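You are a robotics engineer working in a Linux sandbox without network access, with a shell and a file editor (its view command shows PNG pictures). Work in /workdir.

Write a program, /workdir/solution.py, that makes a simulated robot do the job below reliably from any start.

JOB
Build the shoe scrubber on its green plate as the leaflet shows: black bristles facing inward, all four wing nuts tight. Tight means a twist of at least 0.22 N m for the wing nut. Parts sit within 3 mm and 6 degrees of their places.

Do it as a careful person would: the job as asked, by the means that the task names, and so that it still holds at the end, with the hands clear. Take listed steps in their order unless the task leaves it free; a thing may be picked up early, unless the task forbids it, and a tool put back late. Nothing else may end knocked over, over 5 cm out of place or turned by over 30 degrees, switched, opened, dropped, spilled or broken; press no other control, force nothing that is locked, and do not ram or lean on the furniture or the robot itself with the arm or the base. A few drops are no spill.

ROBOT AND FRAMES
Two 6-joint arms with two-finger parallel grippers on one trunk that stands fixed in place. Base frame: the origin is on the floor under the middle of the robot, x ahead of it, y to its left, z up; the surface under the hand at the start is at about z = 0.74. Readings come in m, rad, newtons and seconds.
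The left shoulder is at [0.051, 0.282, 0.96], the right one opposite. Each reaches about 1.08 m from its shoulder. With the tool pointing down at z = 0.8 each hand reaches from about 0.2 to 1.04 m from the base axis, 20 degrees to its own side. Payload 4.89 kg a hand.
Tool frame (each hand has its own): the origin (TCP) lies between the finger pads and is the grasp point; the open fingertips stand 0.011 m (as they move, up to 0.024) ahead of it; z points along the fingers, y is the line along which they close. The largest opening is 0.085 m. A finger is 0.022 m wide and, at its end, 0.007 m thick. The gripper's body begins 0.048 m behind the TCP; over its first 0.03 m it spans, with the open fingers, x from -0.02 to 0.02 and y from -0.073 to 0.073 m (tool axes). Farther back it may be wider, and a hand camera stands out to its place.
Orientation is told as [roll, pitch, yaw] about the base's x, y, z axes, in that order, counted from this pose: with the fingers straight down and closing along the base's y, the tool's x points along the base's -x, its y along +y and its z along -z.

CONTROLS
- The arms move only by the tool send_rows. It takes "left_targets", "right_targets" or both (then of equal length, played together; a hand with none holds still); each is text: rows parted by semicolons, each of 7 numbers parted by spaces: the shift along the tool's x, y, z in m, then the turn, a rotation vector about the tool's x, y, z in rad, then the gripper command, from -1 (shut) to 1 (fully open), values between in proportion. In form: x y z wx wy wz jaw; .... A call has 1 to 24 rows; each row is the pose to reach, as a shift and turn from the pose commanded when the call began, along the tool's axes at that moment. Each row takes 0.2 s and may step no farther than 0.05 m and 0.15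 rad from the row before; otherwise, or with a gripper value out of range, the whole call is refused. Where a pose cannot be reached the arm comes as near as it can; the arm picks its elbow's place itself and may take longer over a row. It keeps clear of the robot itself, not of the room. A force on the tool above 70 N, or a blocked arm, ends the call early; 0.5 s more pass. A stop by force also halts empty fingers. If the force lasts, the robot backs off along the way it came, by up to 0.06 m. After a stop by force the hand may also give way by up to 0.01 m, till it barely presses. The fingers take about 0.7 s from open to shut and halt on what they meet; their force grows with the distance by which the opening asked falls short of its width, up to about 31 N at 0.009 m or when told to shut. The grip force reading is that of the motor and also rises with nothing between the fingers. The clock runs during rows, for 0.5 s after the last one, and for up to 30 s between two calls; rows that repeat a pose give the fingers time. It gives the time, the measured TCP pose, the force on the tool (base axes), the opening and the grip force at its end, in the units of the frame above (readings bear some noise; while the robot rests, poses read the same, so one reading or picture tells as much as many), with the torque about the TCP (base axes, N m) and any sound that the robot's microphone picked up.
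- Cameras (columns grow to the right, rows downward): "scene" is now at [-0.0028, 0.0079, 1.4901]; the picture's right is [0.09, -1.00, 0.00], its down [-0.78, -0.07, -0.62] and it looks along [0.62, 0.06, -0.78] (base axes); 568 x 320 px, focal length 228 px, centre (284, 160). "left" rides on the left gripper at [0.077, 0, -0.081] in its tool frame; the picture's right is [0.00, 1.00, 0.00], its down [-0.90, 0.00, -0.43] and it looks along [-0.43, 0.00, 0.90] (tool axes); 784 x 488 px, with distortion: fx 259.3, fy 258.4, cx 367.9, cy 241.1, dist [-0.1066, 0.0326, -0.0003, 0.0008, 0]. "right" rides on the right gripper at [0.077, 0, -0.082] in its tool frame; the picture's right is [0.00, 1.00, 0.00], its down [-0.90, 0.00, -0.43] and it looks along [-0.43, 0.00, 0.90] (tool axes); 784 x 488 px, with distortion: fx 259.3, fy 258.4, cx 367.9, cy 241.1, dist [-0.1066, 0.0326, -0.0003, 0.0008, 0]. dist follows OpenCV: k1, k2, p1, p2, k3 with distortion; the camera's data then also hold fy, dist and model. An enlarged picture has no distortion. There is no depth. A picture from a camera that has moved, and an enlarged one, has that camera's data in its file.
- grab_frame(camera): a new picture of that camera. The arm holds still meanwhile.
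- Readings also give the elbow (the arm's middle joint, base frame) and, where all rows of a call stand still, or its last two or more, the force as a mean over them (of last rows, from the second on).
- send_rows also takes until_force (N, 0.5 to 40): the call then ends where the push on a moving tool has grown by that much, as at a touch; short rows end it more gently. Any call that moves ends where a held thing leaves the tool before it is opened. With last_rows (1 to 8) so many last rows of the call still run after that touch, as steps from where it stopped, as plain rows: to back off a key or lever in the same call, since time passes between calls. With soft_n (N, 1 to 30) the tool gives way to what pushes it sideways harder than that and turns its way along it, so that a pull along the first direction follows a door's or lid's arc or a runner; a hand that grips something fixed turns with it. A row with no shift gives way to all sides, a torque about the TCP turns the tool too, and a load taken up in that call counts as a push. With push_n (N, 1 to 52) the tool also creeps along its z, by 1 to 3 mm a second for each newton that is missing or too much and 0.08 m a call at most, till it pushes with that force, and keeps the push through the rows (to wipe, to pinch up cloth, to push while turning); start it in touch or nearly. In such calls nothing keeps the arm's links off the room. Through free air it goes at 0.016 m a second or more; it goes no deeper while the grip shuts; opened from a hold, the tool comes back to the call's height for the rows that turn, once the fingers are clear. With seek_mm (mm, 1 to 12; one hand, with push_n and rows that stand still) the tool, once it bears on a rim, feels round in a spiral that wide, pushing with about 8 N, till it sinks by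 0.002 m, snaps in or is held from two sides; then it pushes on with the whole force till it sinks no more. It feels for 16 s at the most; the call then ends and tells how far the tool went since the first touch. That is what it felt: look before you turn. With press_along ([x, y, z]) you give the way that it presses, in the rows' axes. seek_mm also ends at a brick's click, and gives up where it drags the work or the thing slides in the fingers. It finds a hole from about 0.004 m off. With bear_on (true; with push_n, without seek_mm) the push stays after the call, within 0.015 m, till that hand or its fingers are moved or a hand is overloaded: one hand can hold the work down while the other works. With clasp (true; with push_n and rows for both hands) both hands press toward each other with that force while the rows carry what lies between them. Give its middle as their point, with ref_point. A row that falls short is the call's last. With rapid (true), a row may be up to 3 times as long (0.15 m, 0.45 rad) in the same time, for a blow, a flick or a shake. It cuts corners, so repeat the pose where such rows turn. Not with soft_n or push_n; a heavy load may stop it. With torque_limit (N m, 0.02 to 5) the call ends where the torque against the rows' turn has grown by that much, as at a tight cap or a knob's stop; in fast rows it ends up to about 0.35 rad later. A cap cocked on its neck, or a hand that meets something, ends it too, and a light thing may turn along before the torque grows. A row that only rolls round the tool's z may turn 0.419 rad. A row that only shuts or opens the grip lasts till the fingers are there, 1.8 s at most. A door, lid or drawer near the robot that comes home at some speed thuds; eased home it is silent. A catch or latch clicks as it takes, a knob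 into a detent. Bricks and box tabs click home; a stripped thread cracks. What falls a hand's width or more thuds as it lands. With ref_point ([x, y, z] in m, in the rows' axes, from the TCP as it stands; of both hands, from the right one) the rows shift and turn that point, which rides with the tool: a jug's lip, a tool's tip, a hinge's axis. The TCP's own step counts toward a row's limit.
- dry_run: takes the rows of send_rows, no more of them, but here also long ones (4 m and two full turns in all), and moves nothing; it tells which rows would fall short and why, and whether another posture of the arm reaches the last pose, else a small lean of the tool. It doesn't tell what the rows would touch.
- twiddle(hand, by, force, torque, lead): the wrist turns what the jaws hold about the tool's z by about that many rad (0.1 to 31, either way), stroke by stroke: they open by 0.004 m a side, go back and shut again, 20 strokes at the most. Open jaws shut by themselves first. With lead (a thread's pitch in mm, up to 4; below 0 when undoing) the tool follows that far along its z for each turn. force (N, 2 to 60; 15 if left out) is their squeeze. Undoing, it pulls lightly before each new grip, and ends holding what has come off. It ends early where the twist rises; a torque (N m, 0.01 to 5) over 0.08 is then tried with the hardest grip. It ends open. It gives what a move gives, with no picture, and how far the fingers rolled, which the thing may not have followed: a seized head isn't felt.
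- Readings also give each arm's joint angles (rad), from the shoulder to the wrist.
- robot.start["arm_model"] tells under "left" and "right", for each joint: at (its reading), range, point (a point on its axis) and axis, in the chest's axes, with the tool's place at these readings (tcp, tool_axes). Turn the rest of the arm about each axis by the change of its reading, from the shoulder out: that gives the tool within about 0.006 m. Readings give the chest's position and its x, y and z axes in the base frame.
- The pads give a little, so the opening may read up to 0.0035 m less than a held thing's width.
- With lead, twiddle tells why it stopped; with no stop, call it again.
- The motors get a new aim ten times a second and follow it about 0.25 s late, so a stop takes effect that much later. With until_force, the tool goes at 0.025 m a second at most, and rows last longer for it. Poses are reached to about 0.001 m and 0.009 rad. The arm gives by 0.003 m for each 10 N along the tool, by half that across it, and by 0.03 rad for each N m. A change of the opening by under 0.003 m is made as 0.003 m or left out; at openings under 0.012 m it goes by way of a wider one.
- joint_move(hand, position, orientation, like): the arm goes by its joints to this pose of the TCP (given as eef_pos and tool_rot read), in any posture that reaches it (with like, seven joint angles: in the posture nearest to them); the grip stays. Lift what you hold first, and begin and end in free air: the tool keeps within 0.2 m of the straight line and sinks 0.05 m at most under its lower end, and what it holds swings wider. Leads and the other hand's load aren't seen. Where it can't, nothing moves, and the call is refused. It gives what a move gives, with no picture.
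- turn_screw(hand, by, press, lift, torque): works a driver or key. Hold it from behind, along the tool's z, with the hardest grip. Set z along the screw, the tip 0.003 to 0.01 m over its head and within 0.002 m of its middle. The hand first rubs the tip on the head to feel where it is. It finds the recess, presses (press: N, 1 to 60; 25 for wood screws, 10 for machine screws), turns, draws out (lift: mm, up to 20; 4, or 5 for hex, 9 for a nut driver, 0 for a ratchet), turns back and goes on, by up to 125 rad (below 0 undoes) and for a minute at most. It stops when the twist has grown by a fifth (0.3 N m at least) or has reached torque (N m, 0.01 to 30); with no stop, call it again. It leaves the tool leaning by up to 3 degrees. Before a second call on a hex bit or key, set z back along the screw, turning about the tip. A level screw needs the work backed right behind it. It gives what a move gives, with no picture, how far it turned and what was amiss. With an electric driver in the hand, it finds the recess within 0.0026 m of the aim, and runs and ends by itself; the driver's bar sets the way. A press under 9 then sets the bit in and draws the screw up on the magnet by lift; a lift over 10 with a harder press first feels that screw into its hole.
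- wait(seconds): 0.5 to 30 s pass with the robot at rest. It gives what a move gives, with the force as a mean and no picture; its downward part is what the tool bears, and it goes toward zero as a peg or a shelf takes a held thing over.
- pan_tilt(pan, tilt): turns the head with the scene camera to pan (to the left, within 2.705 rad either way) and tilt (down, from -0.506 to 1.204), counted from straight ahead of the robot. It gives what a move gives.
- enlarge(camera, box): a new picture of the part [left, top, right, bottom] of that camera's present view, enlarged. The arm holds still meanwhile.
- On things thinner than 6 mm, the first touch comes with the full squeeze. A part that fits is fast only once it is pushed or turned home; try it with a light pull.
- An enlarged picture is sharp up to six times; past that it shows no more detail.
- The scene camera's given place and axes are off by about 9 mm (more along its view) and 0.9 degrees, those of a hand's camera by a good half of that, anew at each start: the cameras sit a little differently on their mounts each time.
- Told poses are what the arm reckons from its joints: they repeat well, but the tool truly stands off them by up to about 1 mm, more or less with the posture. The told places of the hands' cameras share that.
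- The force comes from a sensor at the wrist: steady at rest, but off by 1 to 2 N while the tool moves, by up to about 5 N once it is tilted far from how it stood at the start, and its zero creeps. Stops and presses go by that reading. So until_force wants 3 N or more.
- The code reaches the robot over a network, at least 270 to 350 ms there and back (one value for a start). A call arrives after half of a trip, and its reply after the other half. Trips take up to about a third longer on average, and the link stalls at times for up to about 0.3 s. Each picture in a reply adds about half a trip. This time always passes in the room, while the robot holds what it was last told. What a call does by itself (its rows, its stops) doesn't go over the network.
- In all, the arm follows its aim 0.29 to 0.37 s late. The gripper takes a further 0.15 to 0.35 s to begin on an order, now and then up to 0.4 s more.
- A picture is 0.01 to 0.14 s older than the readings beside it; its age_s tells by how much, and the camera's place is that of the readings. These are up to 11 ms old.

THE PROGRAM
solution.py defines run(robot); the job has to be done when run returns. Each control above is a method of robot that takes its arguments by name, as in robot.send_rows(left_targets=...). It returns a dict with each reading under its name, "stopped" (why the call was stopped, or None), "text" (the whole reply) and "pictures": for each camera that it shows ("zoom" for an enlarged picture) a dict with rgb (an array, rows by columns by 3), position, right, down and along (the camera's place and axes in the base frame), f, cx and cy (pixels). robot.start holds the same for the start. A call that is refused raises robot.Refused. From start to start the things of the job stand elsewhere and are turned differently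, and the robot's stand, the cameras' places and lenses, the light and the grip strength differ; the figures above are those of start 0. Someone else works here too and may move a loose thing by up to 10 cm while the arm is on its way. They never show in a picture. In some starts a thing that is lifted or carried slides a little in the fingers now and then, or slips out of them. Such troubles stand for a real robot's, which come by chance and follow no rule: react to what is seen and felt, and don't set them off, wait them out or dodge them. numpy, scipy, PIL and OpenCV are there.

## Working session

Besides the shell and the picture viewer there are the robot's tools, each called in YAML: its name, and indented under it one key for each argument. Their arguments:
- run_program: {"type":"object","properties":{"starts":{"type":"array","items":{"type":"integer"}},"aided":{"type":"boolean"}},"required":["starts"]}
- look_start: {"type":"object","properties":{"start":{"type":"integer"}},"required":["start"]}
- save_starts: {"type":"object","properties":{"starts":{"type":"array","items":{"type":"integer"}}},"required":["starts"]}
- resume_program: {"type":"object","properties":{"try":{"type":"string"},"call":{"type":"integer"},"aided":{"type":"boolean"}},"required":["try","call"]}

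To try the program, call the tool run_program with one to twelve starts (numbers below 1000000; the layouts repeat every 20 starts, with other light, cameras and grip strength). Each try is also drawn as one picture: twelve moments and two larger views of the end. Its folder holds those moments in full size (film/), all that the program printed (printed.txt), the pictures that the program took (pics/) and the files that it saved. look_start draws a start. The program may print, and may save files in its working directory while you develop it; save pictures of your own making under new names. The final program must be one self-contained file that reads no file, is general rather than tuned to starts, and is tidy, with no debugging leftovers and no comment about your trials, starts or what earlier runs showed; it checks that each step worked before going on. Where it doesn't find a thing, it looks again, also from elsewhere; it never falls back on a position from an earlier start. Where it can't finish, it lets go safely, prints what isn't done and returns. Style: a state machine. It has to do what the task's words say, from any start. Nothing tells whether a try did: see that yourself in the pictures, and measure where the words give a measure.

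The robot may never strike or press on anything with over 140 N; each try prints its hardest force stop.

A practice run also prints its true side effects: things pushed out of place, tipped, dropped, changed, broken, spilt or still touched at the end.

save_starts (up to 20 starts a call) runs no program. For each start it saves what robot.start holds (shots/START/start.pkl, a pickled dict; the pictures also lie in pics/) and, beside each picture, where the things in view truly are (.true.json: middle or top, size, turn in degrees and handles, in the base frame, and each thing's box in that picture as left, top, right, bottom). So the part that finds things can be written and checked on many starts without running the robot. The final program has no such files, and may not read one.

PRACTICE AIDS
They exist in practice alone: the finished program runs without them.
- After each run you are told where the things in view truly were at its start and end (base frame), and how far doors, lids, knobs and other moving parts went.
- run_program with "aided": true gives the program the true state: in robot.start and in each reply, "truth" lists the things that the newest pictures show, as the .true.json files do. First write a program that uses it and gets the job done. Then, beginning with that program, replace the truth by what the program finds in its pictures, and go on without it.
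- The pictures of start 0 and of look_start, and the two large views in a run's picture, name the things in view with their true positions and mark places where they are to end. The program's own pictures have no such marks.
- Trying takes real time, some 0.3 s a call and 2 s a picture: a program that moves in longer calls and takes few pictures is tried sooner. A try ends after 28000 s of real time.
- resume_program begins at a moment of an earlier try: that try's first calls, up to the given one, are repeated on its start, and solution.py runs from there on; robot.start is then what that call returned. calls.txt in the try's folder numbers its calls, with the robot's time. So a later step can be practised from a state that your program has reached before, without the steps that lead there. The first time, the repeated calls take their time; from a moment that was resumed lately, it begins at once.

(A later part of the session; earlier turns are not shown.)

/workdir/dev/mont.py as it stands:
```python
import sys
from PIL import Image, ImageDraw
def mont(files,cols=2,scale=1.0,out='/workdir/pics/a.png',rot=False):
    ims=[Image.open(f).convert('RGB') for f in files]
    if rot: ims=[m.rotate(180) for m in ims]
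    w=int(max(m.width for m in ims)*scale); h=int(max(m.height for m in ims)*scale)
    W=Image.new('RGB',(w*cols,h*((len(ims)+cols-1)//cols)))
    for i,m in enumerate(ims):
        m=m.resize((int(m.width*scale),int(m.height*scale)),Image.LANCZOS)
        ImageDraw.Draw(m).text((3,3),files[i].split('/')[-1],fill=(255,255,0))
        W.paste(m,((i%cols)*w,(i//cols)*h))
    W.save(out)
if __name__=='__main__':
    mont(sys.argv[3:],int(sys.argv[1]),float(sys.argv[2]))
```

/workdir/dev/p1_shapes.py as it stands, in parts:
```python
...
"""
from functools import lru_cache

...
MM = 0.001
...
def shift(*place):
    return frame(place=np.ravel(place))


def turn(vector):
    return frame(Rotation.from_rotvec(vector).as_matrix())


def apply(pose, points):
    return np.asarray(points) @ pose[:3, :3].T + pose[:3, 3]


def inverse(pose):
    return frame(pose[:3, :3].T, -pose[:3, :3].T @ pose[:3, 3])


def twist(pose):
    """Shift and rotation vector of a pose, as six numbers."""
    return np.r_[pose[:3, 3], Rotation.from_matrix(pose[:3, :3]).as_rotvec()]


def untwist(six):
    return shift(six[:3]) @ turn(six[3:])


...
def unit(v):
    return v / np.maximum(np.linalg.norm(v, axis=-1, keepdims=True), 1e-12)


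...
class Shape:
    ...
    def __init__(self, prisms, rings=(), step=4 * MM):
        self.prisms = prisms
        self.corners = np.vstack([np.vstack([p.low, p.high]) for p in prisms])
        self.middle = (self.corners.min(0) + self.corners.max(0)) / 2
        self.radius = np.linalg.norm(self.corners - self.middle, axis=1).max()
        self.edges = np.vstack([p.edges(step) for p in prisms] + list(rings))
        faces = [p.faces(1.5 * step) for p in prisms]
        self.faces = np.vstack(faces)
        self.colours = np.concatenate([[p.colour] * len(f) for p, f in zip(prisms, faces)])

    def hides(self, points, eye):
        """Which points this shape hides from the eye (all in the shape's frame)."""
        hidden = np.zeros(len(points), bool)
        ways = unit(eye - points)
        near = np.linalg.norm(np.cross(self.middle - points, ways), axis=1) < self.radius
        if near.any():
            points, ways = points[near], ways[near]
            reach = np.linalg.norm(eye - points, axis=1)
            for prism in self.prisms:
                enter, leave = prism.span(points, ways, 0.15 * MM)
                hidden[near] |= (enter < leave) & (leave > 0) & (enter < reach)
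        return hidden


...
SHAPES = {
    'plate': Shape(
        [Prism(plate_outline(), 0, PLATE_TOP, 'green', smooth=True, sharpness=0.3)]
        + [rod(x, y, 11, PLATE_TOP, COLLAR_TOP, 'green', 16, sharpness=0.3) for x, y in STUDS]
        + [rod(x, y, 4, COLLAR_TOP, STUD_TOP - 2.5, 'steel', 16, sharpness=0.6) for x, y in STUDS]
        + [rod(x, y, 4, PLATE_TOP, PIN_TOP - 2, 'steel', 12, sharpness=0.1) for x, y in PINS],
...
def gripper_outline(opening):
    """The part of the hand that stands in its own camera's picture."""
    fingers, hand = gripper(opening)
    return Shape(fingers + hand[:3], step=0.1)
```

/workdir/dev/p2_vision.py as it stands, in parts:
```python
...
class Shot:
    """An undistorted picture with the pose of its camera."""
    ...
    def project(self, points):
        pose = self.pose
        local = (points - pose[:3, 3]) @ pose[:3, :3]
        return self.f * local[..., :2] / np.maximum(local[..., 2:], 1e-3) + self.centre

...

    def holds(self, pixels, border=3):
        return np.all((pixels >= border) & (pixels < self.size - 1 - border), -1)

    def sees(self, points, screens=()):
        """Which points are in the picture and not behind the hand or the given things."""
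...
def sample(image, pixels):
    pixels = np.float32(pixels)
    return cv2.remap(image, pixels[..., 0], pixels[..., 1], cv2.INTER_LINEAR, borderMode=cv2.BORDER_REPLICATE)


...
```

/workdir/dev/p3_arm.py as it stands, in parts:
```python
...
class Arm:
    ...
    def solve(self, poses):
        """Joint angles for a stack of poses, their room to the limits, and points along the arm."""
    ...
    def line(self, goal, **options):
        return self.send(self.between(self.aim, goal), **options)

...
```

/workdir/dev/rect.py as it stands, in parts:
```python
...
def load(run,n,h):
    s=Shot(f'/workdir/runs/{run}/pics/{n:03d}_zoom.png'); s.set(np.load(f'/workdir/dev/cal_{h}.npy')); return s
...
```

View /workdir/runs/009_start1/film.png

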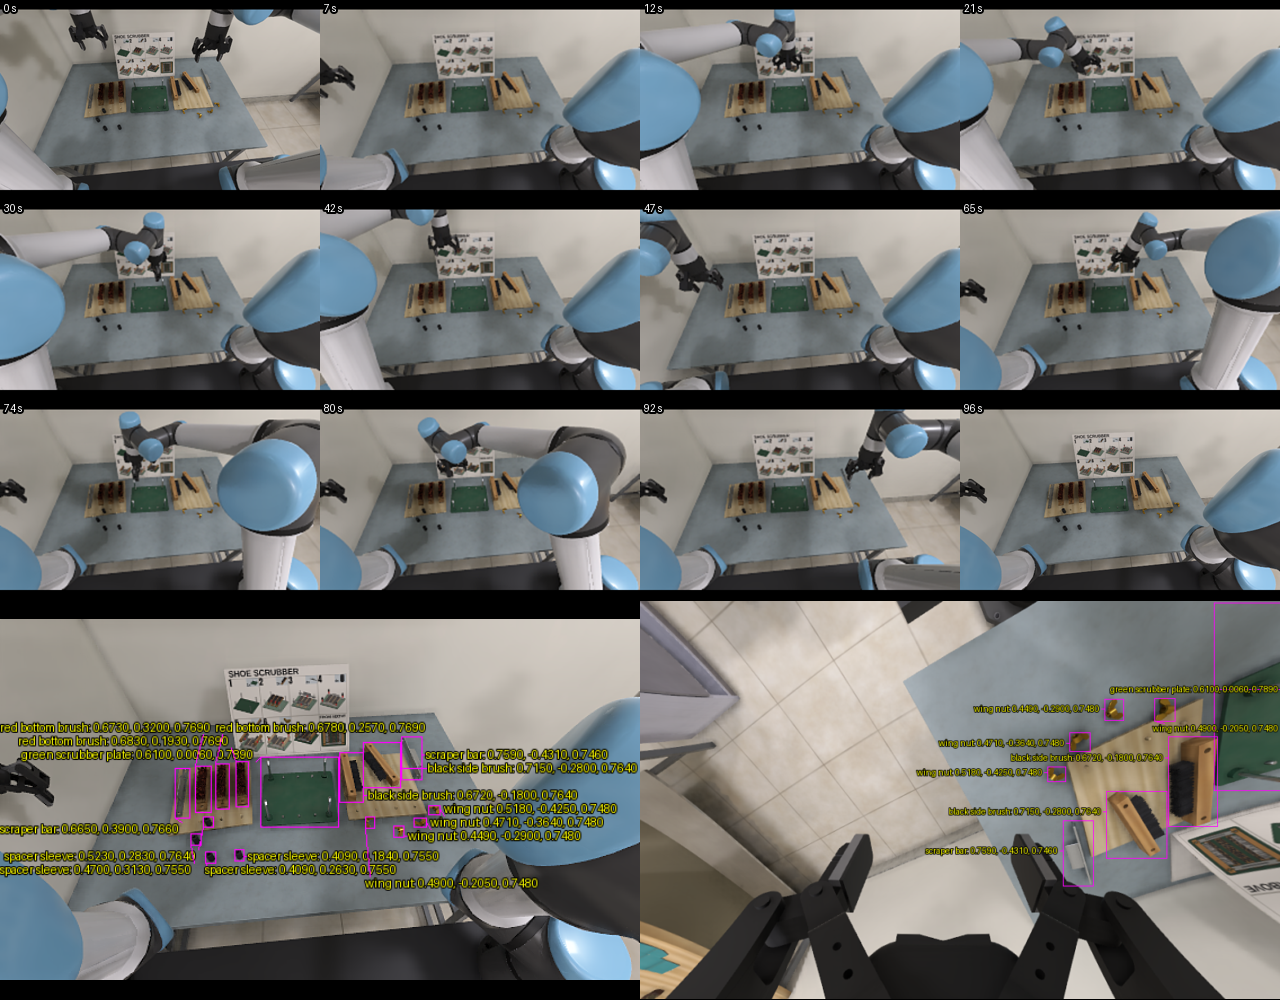

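```bash
cd /workdir && python3 dev/mont.py 4 0.8 $(for s in $(seq 0 19); do echo shots/$s/pics/000_scene.png; done); python3 -c "
import pickle
for s in range(20):
    st=pickle.load(open(f'shots/{s}/start.pkl','rb'))
    print(s, st['left_eef_pos'], st['left_elbow'], st['right_eef_pos'], st['right_elbow'])
"
```

```text
0 [0.4987, 0.2559, 1.0942] [0.0189, 0.4159, 1.3829] [0.6297, -0.2836, 1.1131] [0.1389, -0.4131, 1.3782]
1 [0.6281, 0.2375, 1.121] [0.1492, 0.405, 1.375] [0.498, -0.2574, 1.1174] [0.0161, -0.416, 1.3829]
2 [0.5261, 0.1931, 1.0826] [0.0719, 0.4112, 1.3851] [0.6347, -0.3475, 1.098] [0.134, -0.4211, 1.379]
3 [0.5134, 0.2258, 1.0642] [0.0498, 0.4141, 1.385] [0.5931, -0.2507, 1.0186] [0.129, -0.4078, 1.3791]
4 [0.543, 0.3355, 1.1204] [0.0418, 0.411, 1.385] [0.6345, -0.1901, 1.0476] [0.177, -0.3941, 1.3679]
5 [0.6064, 0.181, 1.0588] [0.1528, 0.3949, 1.3739] [0.6802, -0.3721, 1.0376] [0.1851, -0.4301, 1.3659]
6 [0.5538, 0.0867, 1.1046] [0.141, 0.3812, 1.3751] [0.6672, -0.4357, 1.0906] [0.1611, -0.438, 1.3722]
7 [0.6123, 0.3293, 1.0731] [0.1169, 0.4179, 1.3812] [0.5248, -0.1966, 1.0981] [0.0669, -0.4121, 1.3851]
8 [0.574, 0.1872, 1.0308] [0.128, 0.3999, 1.379] [0.5181, -0.214, 1.0148] [0.0718, -0.411, 1.3851]
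9 [0.5016, 0.2497, 1.1164] [0.0222, 0.4158, 1.3829] [0.6326, -0.2806, 1.1054] [0.143, -0.4121, 1.377]
10 [0.576, 0.3127, 1.119] [0.0791, 0.4139, 1.385] [0.6152, -0.2981, 1.077] [0.1251, -0.414, 1.3801]
11 [0.5931, 0.1821, 1.0389] [0.1451, 0.397, 1.376] [0.5122, -0.2298, 1.02] [0.059, -0.413, 1.3848]
12 [0.6913, 0.2323, 1.0308] [0.22, 0.3999, 1.353] [0.6505, -0.3446, 1.1017] [0.15, -0.4219, 1.3748]
13 [0.5389, 0.3268, 1.0492] [0.0489, 0.4119, 1.385] [0.5375, -0.1599, 1.0344] [0.1059, -0.4009, 1.3819]
14 [0.659, 0.1692, 1.0324] [0.208, 0.3849, 1.3571] [0.5611, -0.3339, 1.0319] [0.075, -0.4139, 1.385]
15 [0.5302, 0.1815, 1.0663] [0.0829, 0.408, 1.384] [0.5046, -0.2433, 1.0833] [0.0311, -0.416, 1.384]
16 [0.6241, 0.3449, 1.0797] [0.1259, 0.4199, 1.3799] [0.5302, -0.1825, 1.0397] [0.089, -0.407, 1.3842]
17 [0.5825, 0.4678, 1.0446] [0.0888, 0.423, 1.3841] [0.6078, -0.1692, 1.0603] [0.158, -0.3921, 1.373]
18 [0.4712, 0.0547, 1.123] [0.0941, 0.3951, 1.383] [0.5714, -0.4281, 1.0167] [0.083, -0.4191, 1.384]
19 [0.6271, 0.3589, 1.1073] [0.124, 0.421, 1.3801] [0.6738, -0.2528, 1.0622] [0.1939, -0.4058, 1.363]
```

View /workdir/pics/a.png

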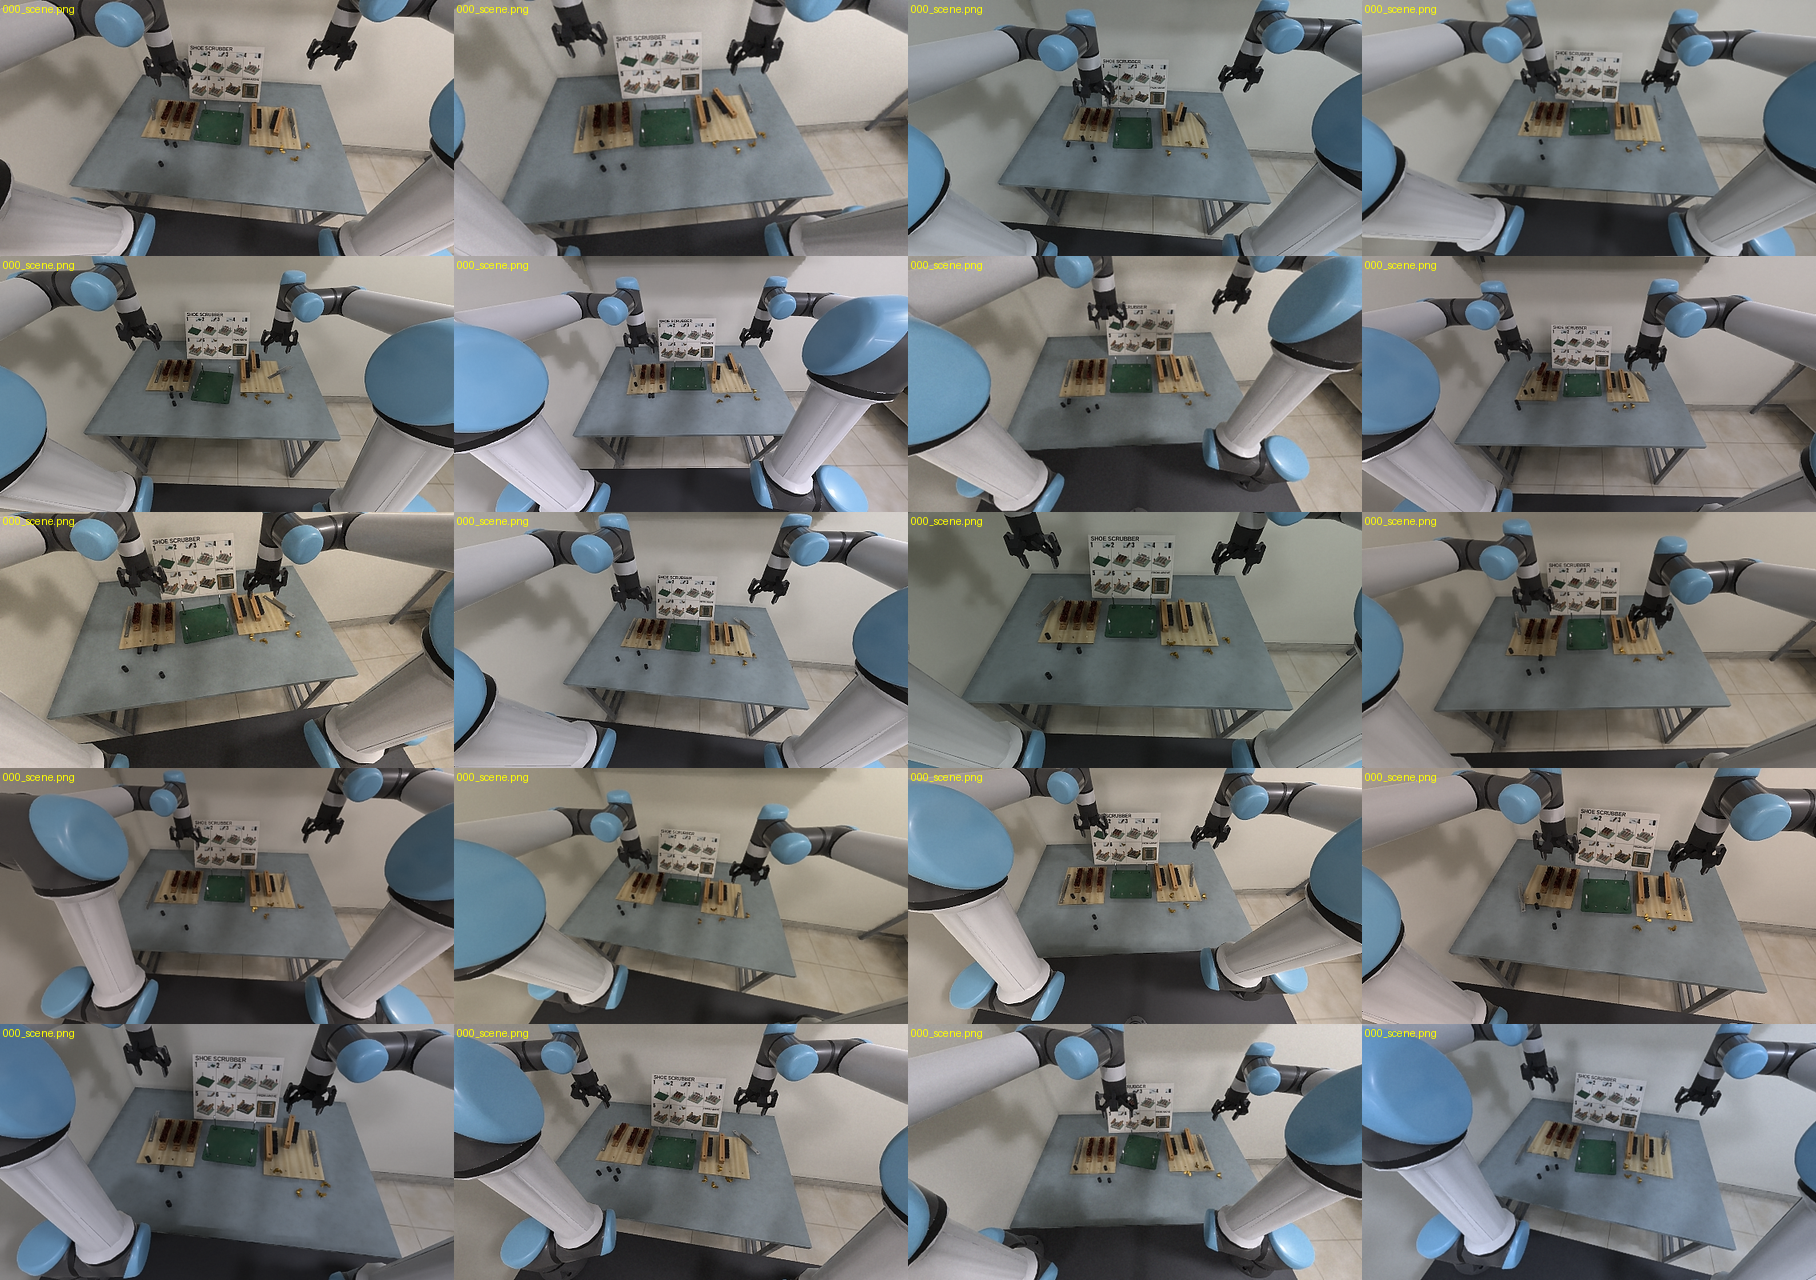

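```bash
cd /workdir && cat > dev/topview.py <<'EOF'
import sys, json, cv2, numpy as np, pickle
def top(s, z=0.74):
    st=pickle.load(open(f'/workdir/shots/{s}/start.pkl','rb')); p=st['pictures']['scene']
    xs=np.arange(1.4,0,-0.0025); ys=np.arange(1.0,-0.8,-0.0025)
    Xg,Yg=np.meshgrid(xs,ys,indexing='ij'); P=np.stack([Xg,Yg,np.full_like(Xg,z)],-1)-np.array(p['position'])
    R=np.array([p['right'],p['down'],p['along']]); L=P@R.T
    u=p['f']*L[...,0]/L[...,2]+p['cx']-.5; v=p['f']*L[...,1]/L[...,2]+p['cy']-.5
    im=cv2.remap(np.ascontiguousarray(p['rgb'][...,::-1]),np.float32(u),np.float32(v),cv2.INTER_LINEAR)
    for x in np.arange(0.2,1.4,0.2):
        r=int((1.4-x)/0.0025); cv2.line(im,(0,r),(719,r),(0,255,255),1); cv2.putText(im,'%.1f'%x,(2,r-2),0,0.4,(0,255,255))
    for y in np.arange(-0.6,1,0.2):
        c=int((1-y)/0.0025); cv2.line(im,(c,0),(c,559),(0,255,255),1); cv2.putText(im,'%.1f'%y,(c+2,12),0,0.4,(0,255,255))
    cv2.putText(im,str(s),(650,540),0,1,(0,0,255),2)
    return im
ims=[top(int(s)) for s in sys.argv[1:]]
cv2.imwrite('/workdir/pics/a.png',np.vstack([np.hstack(ims[i:i+2]) for i in range(0,len(ims),2)]))
EOF
python3 dev/topview.py 1 5 7 4
```

```text
(no output)
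```

View /workdir/pics/a.png

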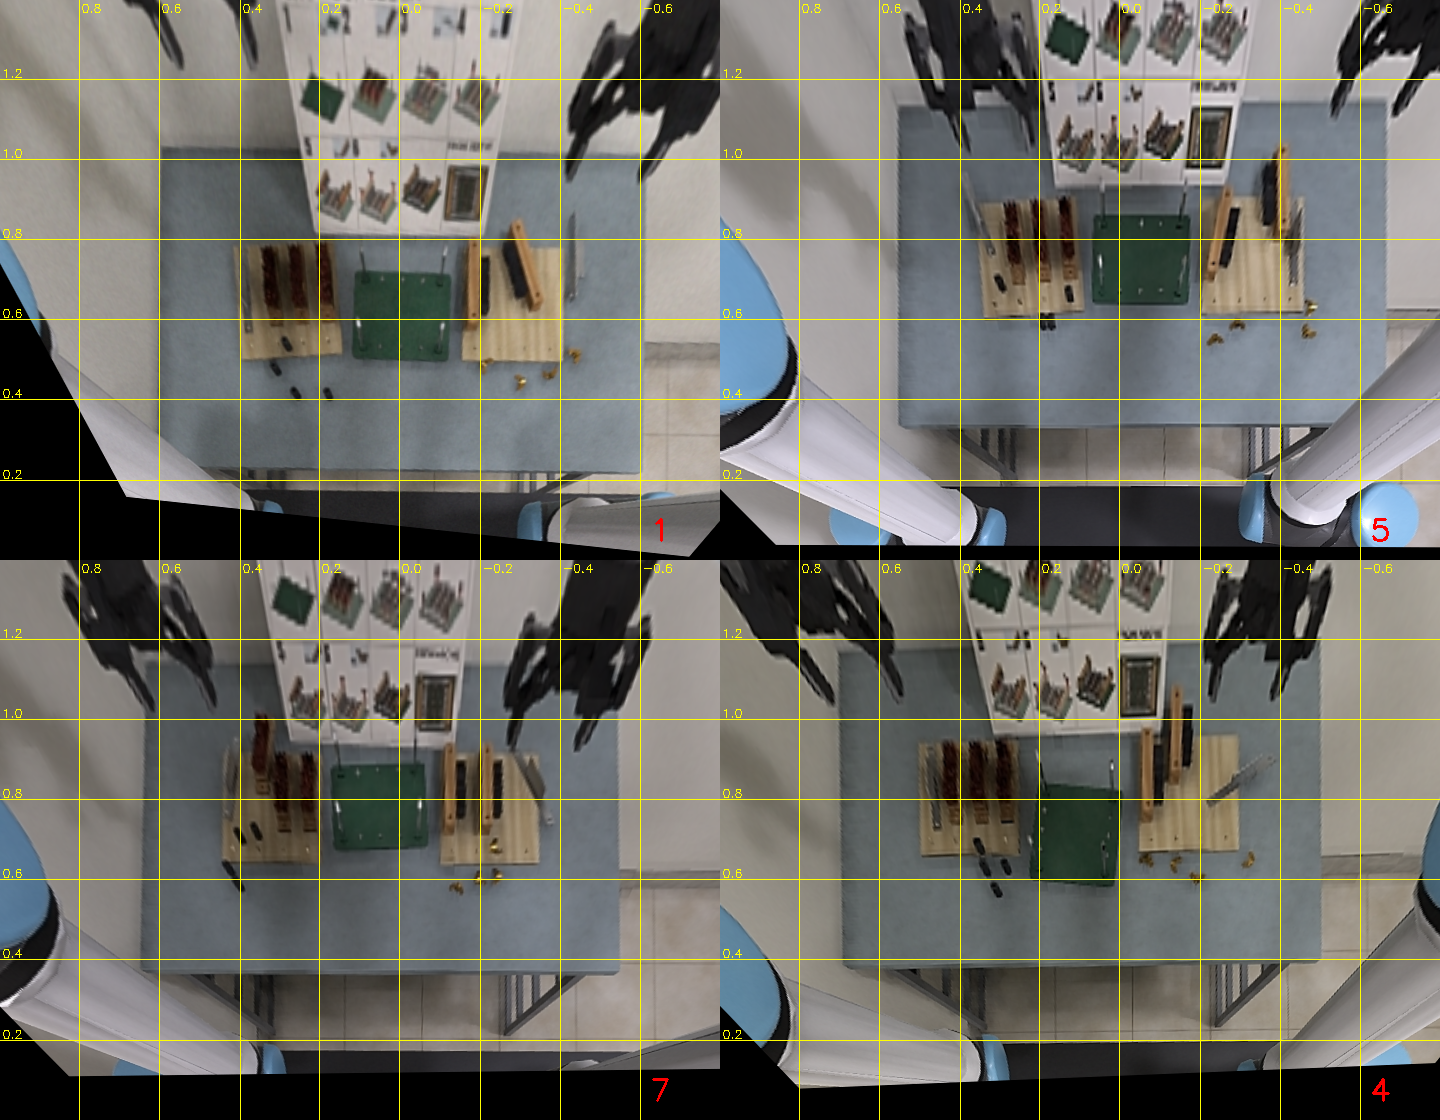

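```bash
cd /workdir && cat > solution.py <<'EOF'
def run(robot):
    for pan, tilt in ((0, 0.1), (0.9, 0.3), (2.2, 0.4), (-2.2, 0.4)):
        robot.pan_tilt(pan=pan, tilt=tilt)
        robot.grab_frame(camera='scene')
EOF
```

```text
(no output)
```

run_program:
  starts: [6]

```text
start 6: the program ran to its end; ended at 12 s after 8 calls; force stops 0; side effects: none; picture: runs/010_start6/film.png
truly, at the start (base frame, m): green scrubber plate middle [0.57, 0.006, 0.789], turned -92.0 degrees; red bottom brush middle [0.622, 0.182, 0.769], turned -90.0 degrees; red bottom brush middle [0.622, 0.246, 0.769], turned -90.0 degrees; red bottom brush middle [0.622, 0.31, 0.769], turned -90.0 degrees; scraper bar middle [0.62, 0.38, 0.766], turned 0.0 degrees; black side brush middle [0.622, -0.18, 0.764], turned -90.0 degrees; scraper bar middle [0.62, -0.37, 0.766], turned 0.0 degrees; black side brush middle [0.622, -0.27, 0.764], turned -90.0 degrees; spacer sleeve middle [0.42, 0.344, 0.749], turned 96.0 degrees; spacer sleeve middle [0.379, 0.188, 0.755], turned 19.0 degrees; spacer sleeve middle [0.396, 0.367, 0.755], turned 49.0 degrees; spacer sleeve middle [0.359, 0.232, 0.755], turned 88.0 degrees; wing nut middle [0.433, -0.404, 0.748], turned 46.0 degrees; wing nut middle [0.382, -0.292, 0.748], turned 118.0 degrees; wing nut middle [0.464, -0.23, 0.757], turned 165.0 degrees; wing nut middle [0.425, -0.279, 0.748], turned 69.0 degrees
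truly, at the end (base frame, m): green scrubber plate middle [0.57, 0.006, 0.789], turned -92.0 degrees; red bottom brush middle [0.622, 0.182, 0.769], turned -90.0 degrees; red bottom brush middle [0.622, 0.246, 0.769], turned -90.0 degrees; red bottom brush middle [0.622, 0.31, 0.769], turned -90.0 degrees; scraper bar middle [0.62, 0.38, 0.766], turned 0.0 degrees; black side brush middle [0.622, -0.18, 0.764], turned -90.0 degrees; scraper bar middle [0.62, -0.37, 0.766], turned 0.0 degrees; black side brush middle [0.622, -0.27, 0.764], turned -90.0 degrees; spacer sleeve middle [0.42, 0.344, 0.749], turned 96.0 degrees; spacer sleeve middle [0.379, 0.188, 0.755], turned 19.0 degrees; spacer sleeve middle [0.396, 0.367, 0.755], turned 49.0 degrees; spacer sleeve middle [0.359, 0.232, 0.755], turned 88.0 degrees; wing nut middle [0.433, -0.404, 0.748], turned 46.0 degrees; wing nut middle [0.382, -0.292, 0.748], turned 118.0 degrees; wing nut middle [0.464, -0.23, 0.757], turned 165.0 degrees; wing nut middle [0.425, -0.279, 0.748], turned 69.0 degrees
```

```bash
cd /workdir && ls runs/010_start6/pics | head -30; python3 dev/mont.py 2 1.2 $(ls runs/010_start6/pics/*scene.png | tail -4)
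```

```text
000_left.json
000_left.png
000_right.json
000_right.png
000_scene.json
000_scene.png
002_scene.json
002_scene.png
004_scene.json
004_scene.png
006_scene.json
006_scene.png
008_scene.json
008_scene.png
```

View /workdir/pics/a.png

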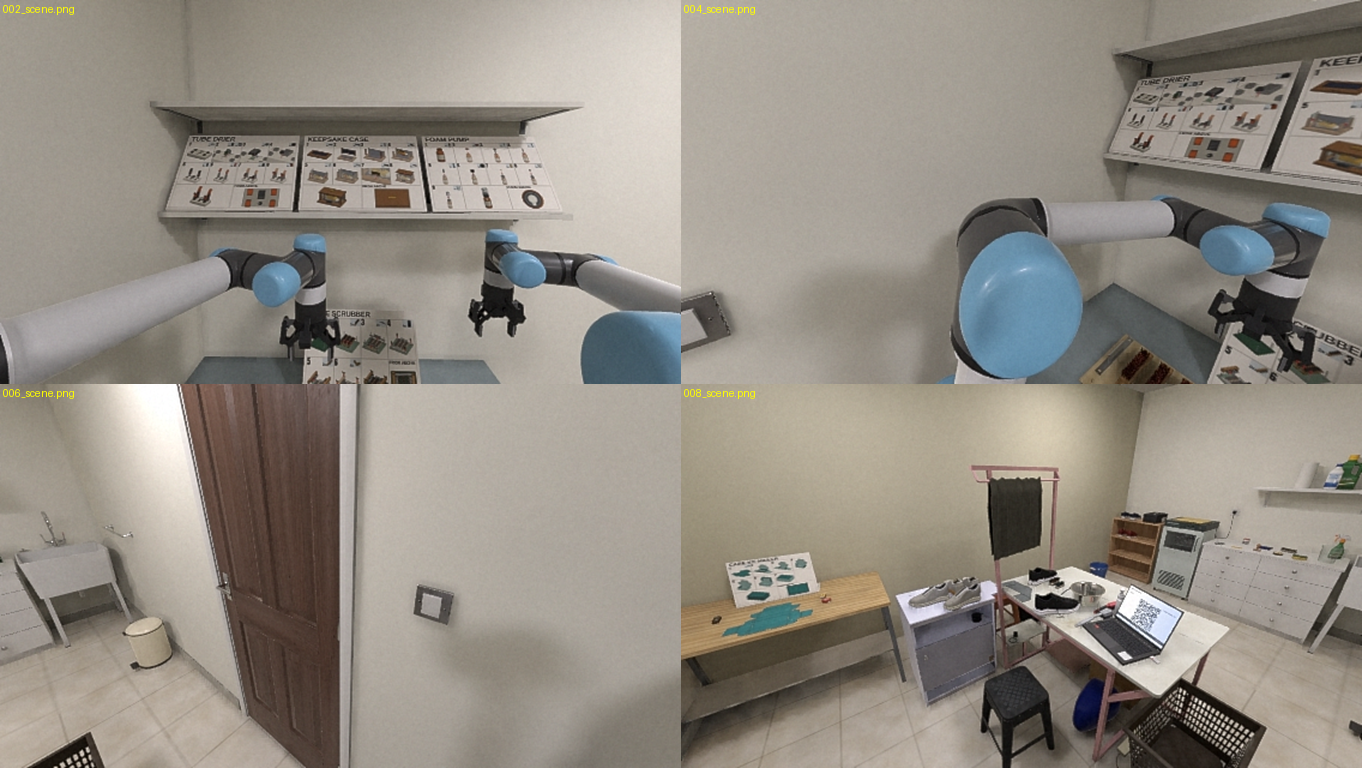

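```bash
cd /workdir && cat > dev/data.py <<'EOF'
import sys, json, pickle, glob, numpy as np, cv2
sys.path.insert(0,'/workdir/dev')
class FakeCam:
    def __init__(s,fix,name): s.fix=fix; s.name=name
def truth(s):
    d={}
    for c in ('scene','left','right'):
        for t in json.load(open(f'/workdir/shots/{s%20}/pics/000_{c}.true.json'))['things']:
            d[(t['name'],tuple(t['centre']))]=t
    return list(d.values())
def load(s):
    f=sorted(glob.glob(f'/workdir/runs/*_start{s}/data.pkl'))[-1]
    return pickle.load(open(f,'rb'))
def mk(M,d,fix,opening=85):
    sh=M.Shot.__new__(M.Shot)
    p=dict(rgb=d['rgb'],position=d['told'][:3,3],right=d['told'][:3,0],down=d['told'][:3,1],along=d['told'][:3,2],f=d['f'],cx=d['centre'][0]+.5,cy=d['centre'][1]+.5)
    sh=M.Shot(p,FakeCam(fix,d['cam']))
    if d['tool'] is not None: sh.screens=[(M.gripper_outline(opening),d['tool'])]
    return sh
def save(ims,cols,path='/workdir/pics/a.png',scale=1):
    ims=[np.uint8(np.clip(i,0,255)) for i in ims]
    ims=[np.dstack([i]*3) if i.ndim==2 else i for i in ims]
    h=max(i.shape[0] for i in ims); w=max(i.shape[1] for i in ims)
    rows=(len(ims)+cols-1)//cols
    out=np.zeros((rows*h,cols*w,3),np.uint8)
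    for k,i in enumerate(ims): out[k//cols*h:k//cols*h+i.shape[0],k%cols*w:k%cols*w+i.shape[1]]=i
    if scale!=1: out=cv2.resize(out,None,fx=scale,fy=scale,interpolation=cv2.INTER_AREA if scale<1 else cv2.INTER_CUBIC)
    cv2.imwrite(path,out[...,::-1])
EOF
python3 -c "
import sys; sys.path.insert(0,'dev')
from data import *
d=load(12); print([ (s['rgb'].shape,round(s['f'])) for s in d['left']['survey']+d['scene']])
save([s['rgb'] for s in d['left']['survey'][2:]+d['right']['survey'][2:]],2)"
```

```text
[((488, 784, 3), 496), ((488, 784, 3), 498), ((488, 784, 3), 498), ((488, 784, 3), 496), ((320, 568, 3), 209), ((320, 568, 3), 357)]
```

View /workdir/pics/a.png

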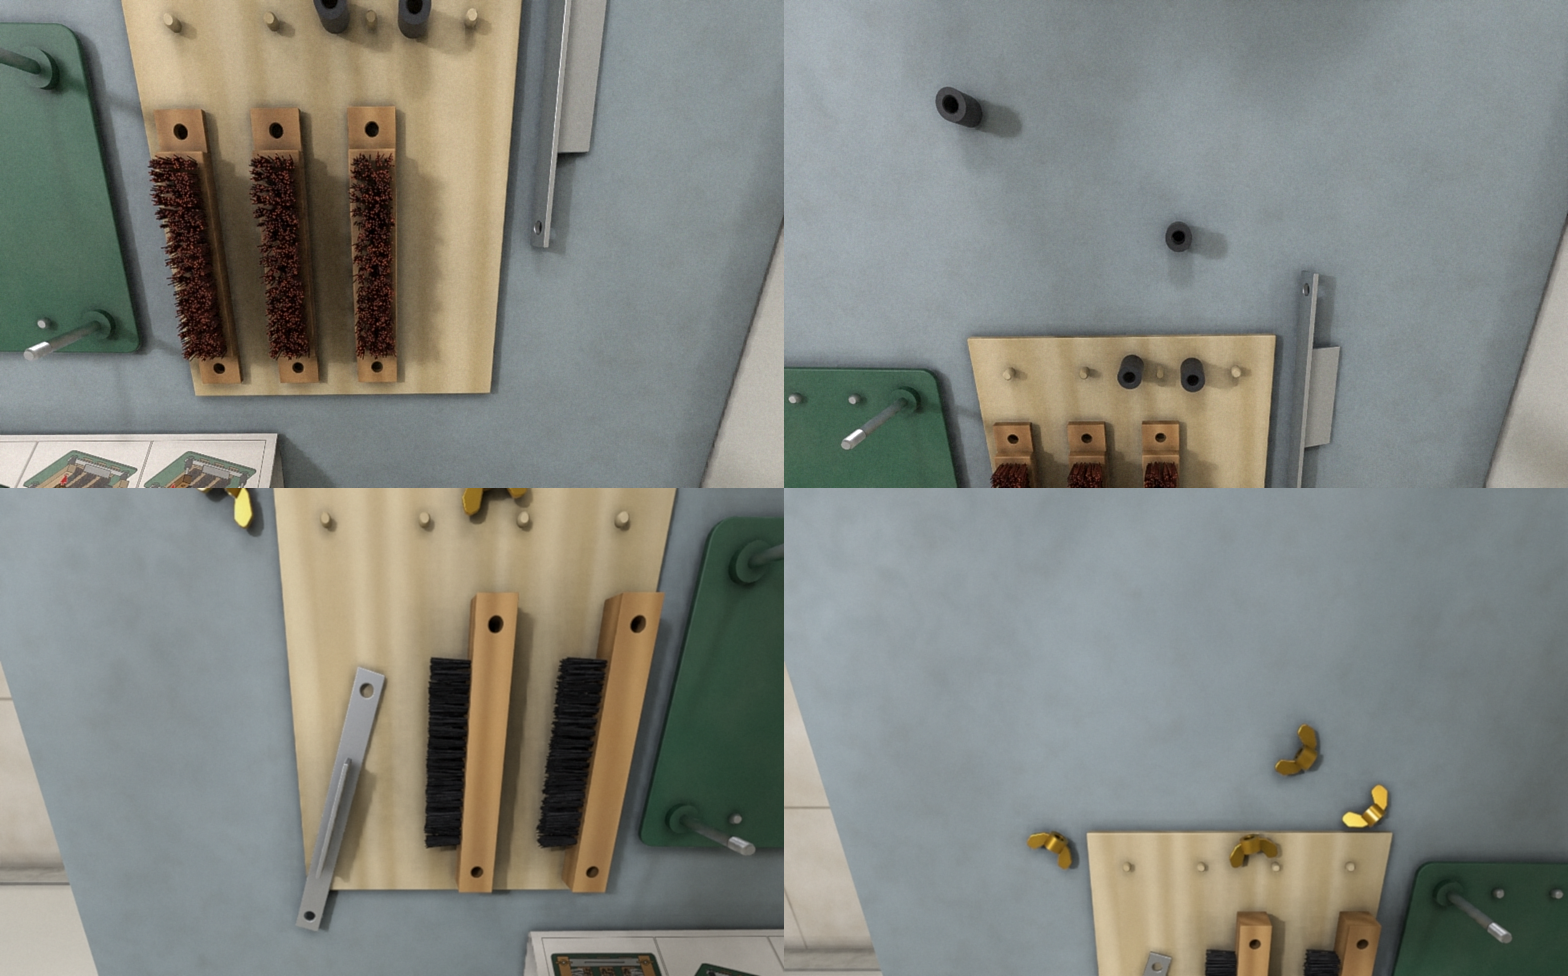

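```bash
cd /workdir && python3 - <<'EOF'
import re
s=open('dev/p1_shapes.py').read()
s=s.replace("from functools import lru_cache","from functools import cached_property, lru_cache")
s=s.replace('''        self.edges = np.vstack([p.edges(step) for p in prisms] + list(rings))
''','''        edges = np.vstack([p.edges(step) for p in prisms])
        a, b, c = (self.contains(edges[:, :3] + 0.1 * MM * (i * edges[:, 6:9] + j * edges[:, 9:12]))
                   for i, j in ((1, 1), (1, -1), (-1, 1)))
        self.edges = np.vstack([edges[(a == (b | c)) & ~(b & c) | (edges[:, 12] > 0)], *rings])
''')
s=s.replace('''    def hides(self, points, eye):''','''    def contains(self, points, margin=0.0):
        return np.any([np.all(points @ p.normals.T - p.offsets < margin, 1) for p in self.prisms], 0)

    def hides(self, points, eye):''')
open('dev/p1_shapes.py','w').write(s)

s=open('dev/p2_vision.py').read()
s=s.replace('''    def holds(self, pixels, border=3):''','''    def pixel_size(self, point):
        return np.linalg.norm(point - self.told[:3, 3], axis=-1) / self.f

    @cached_property
    def tones(self):
        return np.log(cv2.GaussianBlur(self.rgb, (0, 0), 0.8) + 20)

    @cached_property
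    def grain(self):
        """The least step in tone that counts as an edge."""
        steps = np.linalg.norm(self.tones[::3, 2:] - self.tones[::3, :-2], axis=2)
        return max(0.04, 3.5 * np.median(steps))

    def holds(self, pixels, border=3):''')
s+='''

# ---------------------------------------------------------------- fitting shapes to pictures

def outline(shape, pose, shot, screens=()):
    """The edge points of a shape that a picture shows, their normals in the picture, and weights."""
    eye, edges = apply(inverse(pose), shot.pose[:3, 3]), shape.edges
    view = unit(eye - edges[:, :3])
    a, b = np.sum(view * edges[:, 6:9], 1), np.sum(view * edges[:, 9:12], 1)
    keep = np.where(edges[:, 12] > 0, a * b < 0, np.maximum(a, b) > 0.03)
    keep[keep] = ~shape.hides(edges[keep, :3], eye)
    keep[keep] = shot.sees(apply(pose, edges[keep, :3]), screens)
    edges, crease = edges[keep], (np.minimum(a, b) > 0)[keep]
    points = apply(pose, edges[:, :3])
    along = shot.project(points + 0.1 * MM * edges[:, 3:6] @ pose[:3, :3].T) - shot.project(points)
    length = np.linalg.norm(along, axis=1) * shot.pixel_size(points) / (0.1 * MM)
    weights = edges[:, 13] * np.minimum(length, 1) * np.where(crease, 0.7, 1)
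    return points, unit(along[:, ::-1] * (1, -1)), weights


def nearest_edges(shot, points, normals, reach):
    """How far (m) along the normals the likeliest edges lie, and how clear they are (0 to 1)."""
    size = shot.pixel_size(points)
    spread = np.maximum(reach / size, 1.0)[:, None]
    steps = np.linspace(-2.5, 2.5, int(np.clip(10 * np.median(spread), 11, 61)) | 1)
    line = shot.project(points)[:, None] + (spread * steps)[..., None] * normals[:, None]
    across, beside = normals[:, None], normals[:, None, ::-1] * (1.2, -1.2)
    slope = np.linalg.norm(sum(sample(shot.tones, line + across + k * beside)
                               - sample(shot.tones, line - across + k * beside) for k in (-1, 0, 1)), axis=2) / 3
    left, middle, right = slope[:, :-2], slope[:, 1:-1], slope[:, 2:]
    clear = (middle >= left) * (middle > right) * np.clip(middle / shot.grain - 0.5, 0, None)
    rows = np.arange(len(points))
    best = np.argmax(np.minimum(clear, 12) ** 0.5 * np.exp(-steps[1:-1] ** 2 / 2), 1)
    left, middle, right = left[rows, best], middle[rows, best], right[rows, best]
    fine = np.clip((right - left) / np.maximum(4 * middle - 2 * left - 2 * right, 1e-6), -0.5, 0.5)
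    return (steps[best + 1] + fine * (steps[1] - steps[0])) * spread[:, 0] * size, np.minimum(clear[rows, best], 1)


def fit(shape, pose, shots, doubt, axes=None, screens=(), reaches=(2.5, 2, 1.5, 1, 0.7, 0.5, 0.4)):
    """Moves a shape till its edges lie on those in the pictures.

    doubt gives the six expected errors of the pose along and about the axes (level ones if left out).
    Returns the pose and the share of the visible edges that the pictures bear out.
    """
    axes = shift(apply(pose, shape.middle)) if axes is None else axes
    local, six, share = inverse(axes) @ pose, np.zeros(6), 0.0
    prior = np.diag(1 / np.square(doubt))
    for reach in np.array(reaches) * MM:
        normal, pull, met, shown = prior.copy(), -prior @ six, 0.0, 1e-6
        for shot in shots:
            points, normals, weights = outline(shape, pose, shot, screens)
            if len(points) < 5:
                continue
            errors, clear = nearest_edges(shot, points, normals, reach)
            ways = normals @ shot.pose[:3, :2].T
            rays = unit(points - shot.pose[:3, 3])
            ways = unit(ways - shot.pose[:3, 2] * (np.sum(ways * rays, 1) / (rays @ shot.pose[:3, 2]))[:, None])
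            ways = ways @ axes[:3, :3]
            rates = np.c_[ways, np.cross(apply(inverse(axes), points) - six[:3], ways)]
            noise = np.maximum(reach, 0.8 * shot.pixel_size(points))
            trust = weights * clear / (1 + (errors / noise) ** 2) ** 2 / noise ** 2 / 4
            normal += rates.T @ (rates * trust[:, None])
            pull += rates.T @ (errors * trust)
            met += np.sum(weights * clear * (np.abs(errors) < 1.8 * noise))
            shown += weights.sum()
        six += np.linalg.solve(normal, pull)
        pose, share = axes @ untwist(six) @ local, met / shown
    return pose, share
'''
open('dev/p2_vision.py','w').write(s)
EOF
cat >> dev/data.py <<'EOF'
def module(*parts):
    import types
    M=types.ModuleType('M'); sys.modules['M']=M
    src=''.join(open(f'/workdir/dev/{p}.py').read() for p in parts)
    open('/tmp/M.py','w').write(src)
    exec(compile(src,'/tmp/M.py','exec'),M.__dict__); return M
KIND={'red bottom brush':'red brush','scraper bar':'scraper bar','black side brush':'side brush','spacer sleeve':'sleeve','wing nut':'wing nut','green scrubber plate':'plate'}
def tpose(M,t):
    k=KIND[t['name']]; yaw=np.radians(t['yaw']+{'red brush':90,'side brush':-90}.get(k,0))
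    return k, M.shift(t['centre'])@M.turn(yaw*M.Z)@M.shift(-M.SHAPES[k].middle)
def draw(M,shot,items,crop=None,zoom=3):
    im=np.uint8(shot.rgb)
    if crop is None: x0,y0,x1,y1=0,0,*shot.size
    else:
        px=shot.project(crop); x0,y0=np.maximum(px.min(0)-12,0).astype(int); x1,y1=np.minimum(px.max(0)+12,shot.size).astype(int)
    im=cv2.resize(im[y0:y1,x0:x1],None,fx=zoom,fy=zoom,interpolation=cv2.INTER_CUBIC)
    for shape,pose in items:
        p,n,w=M.outline(shape,pose,shot)
        for q,nn in zip((shot.project(p)-(x0,y0)+.5)*zoom-.5,n):
            t=np.array([nn[1],-nn[0]])*1.5
            cv2.line(im,tuple(np.int32((q-t)*16)),tuple(np.int32((q+t)*16)),(0,255,0),1,cv2.LINE_AA,4)
    return im
EOF
cat > dev/t2.py <<'EOF'
from data import *
M=module('p1_shapes','p2_vision')
ims=[]
d=load(12)
for t in truth(12):
    k,p=tpose(M,t)
    if t['tilt']>2 or k in('plate',): continue
    a='left' if p[1,3]>d['left']['plate'][1,3] else 'right'
    shots=[mk(M,x,d[a]['fix']) for x in d[a]['survey']+d[a]['cal']]
    q,sh=M.fit(M.SHAPES[k],p,shots,[.005]*3+[.05]*3)
    print(k,round(sh,2),np.round(M.twist(M.inverse(p)@q)*1000,1))
    if k!='sleeve' and (k,) not in [(i[0],) for i in ims]:
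        c=M.apply(q,M.SHAPES[k].corners)
        for s in shots[1:3]:
            ims.append((k,draw(M,s,[(M.SHAPES[k],q)],c,3)))
ims=[i[1] for i in ims]
h=max(i.shape[0] for i in ims)
save([np.hstack([np.pad(i,((0,h-i.shape[0]),(0,4),(0,0))) for i in ims])],1)
EOF
cd dev && time python3 t2.py
```

```text
red brush 0.83 [ -1.7  -0.3   0.5 -49.4   3.1  -2.8]
red brush 0.83 [-1.3  0.3  0.2 27.4  3.6 -0.5]
red brush 0.87 [-1.   0.4  0.4 37.1  2.8 -3.1]
side brush 0.9 [ 0.5 -1.7 -0.6  8.4 -3.4  0.5]
scraper bar 0.8 [ 0.7 -1.5 -0.8  0.9  2.7  3.6]
side brush 0.94 [ 0.6 -2.  -0.4  2.9 -3.9  0.5]
sleeve 0.84 [-0.9 -0.5  1.  -3.8  3.1  1.4]
sleeve 0.83 [-0.7 -0.7  1.   9.9 -6.4  3.2]
sleeve 0.86 [ -0.1   0.5   1.  -18.9   8.4   3.1]
sleeve 0.87 [ 0.4  0.8 -0.1 -5.1 13.5  0.1]
real	0m1.694s
user	0m1.647s
sys	0m0.174s
```

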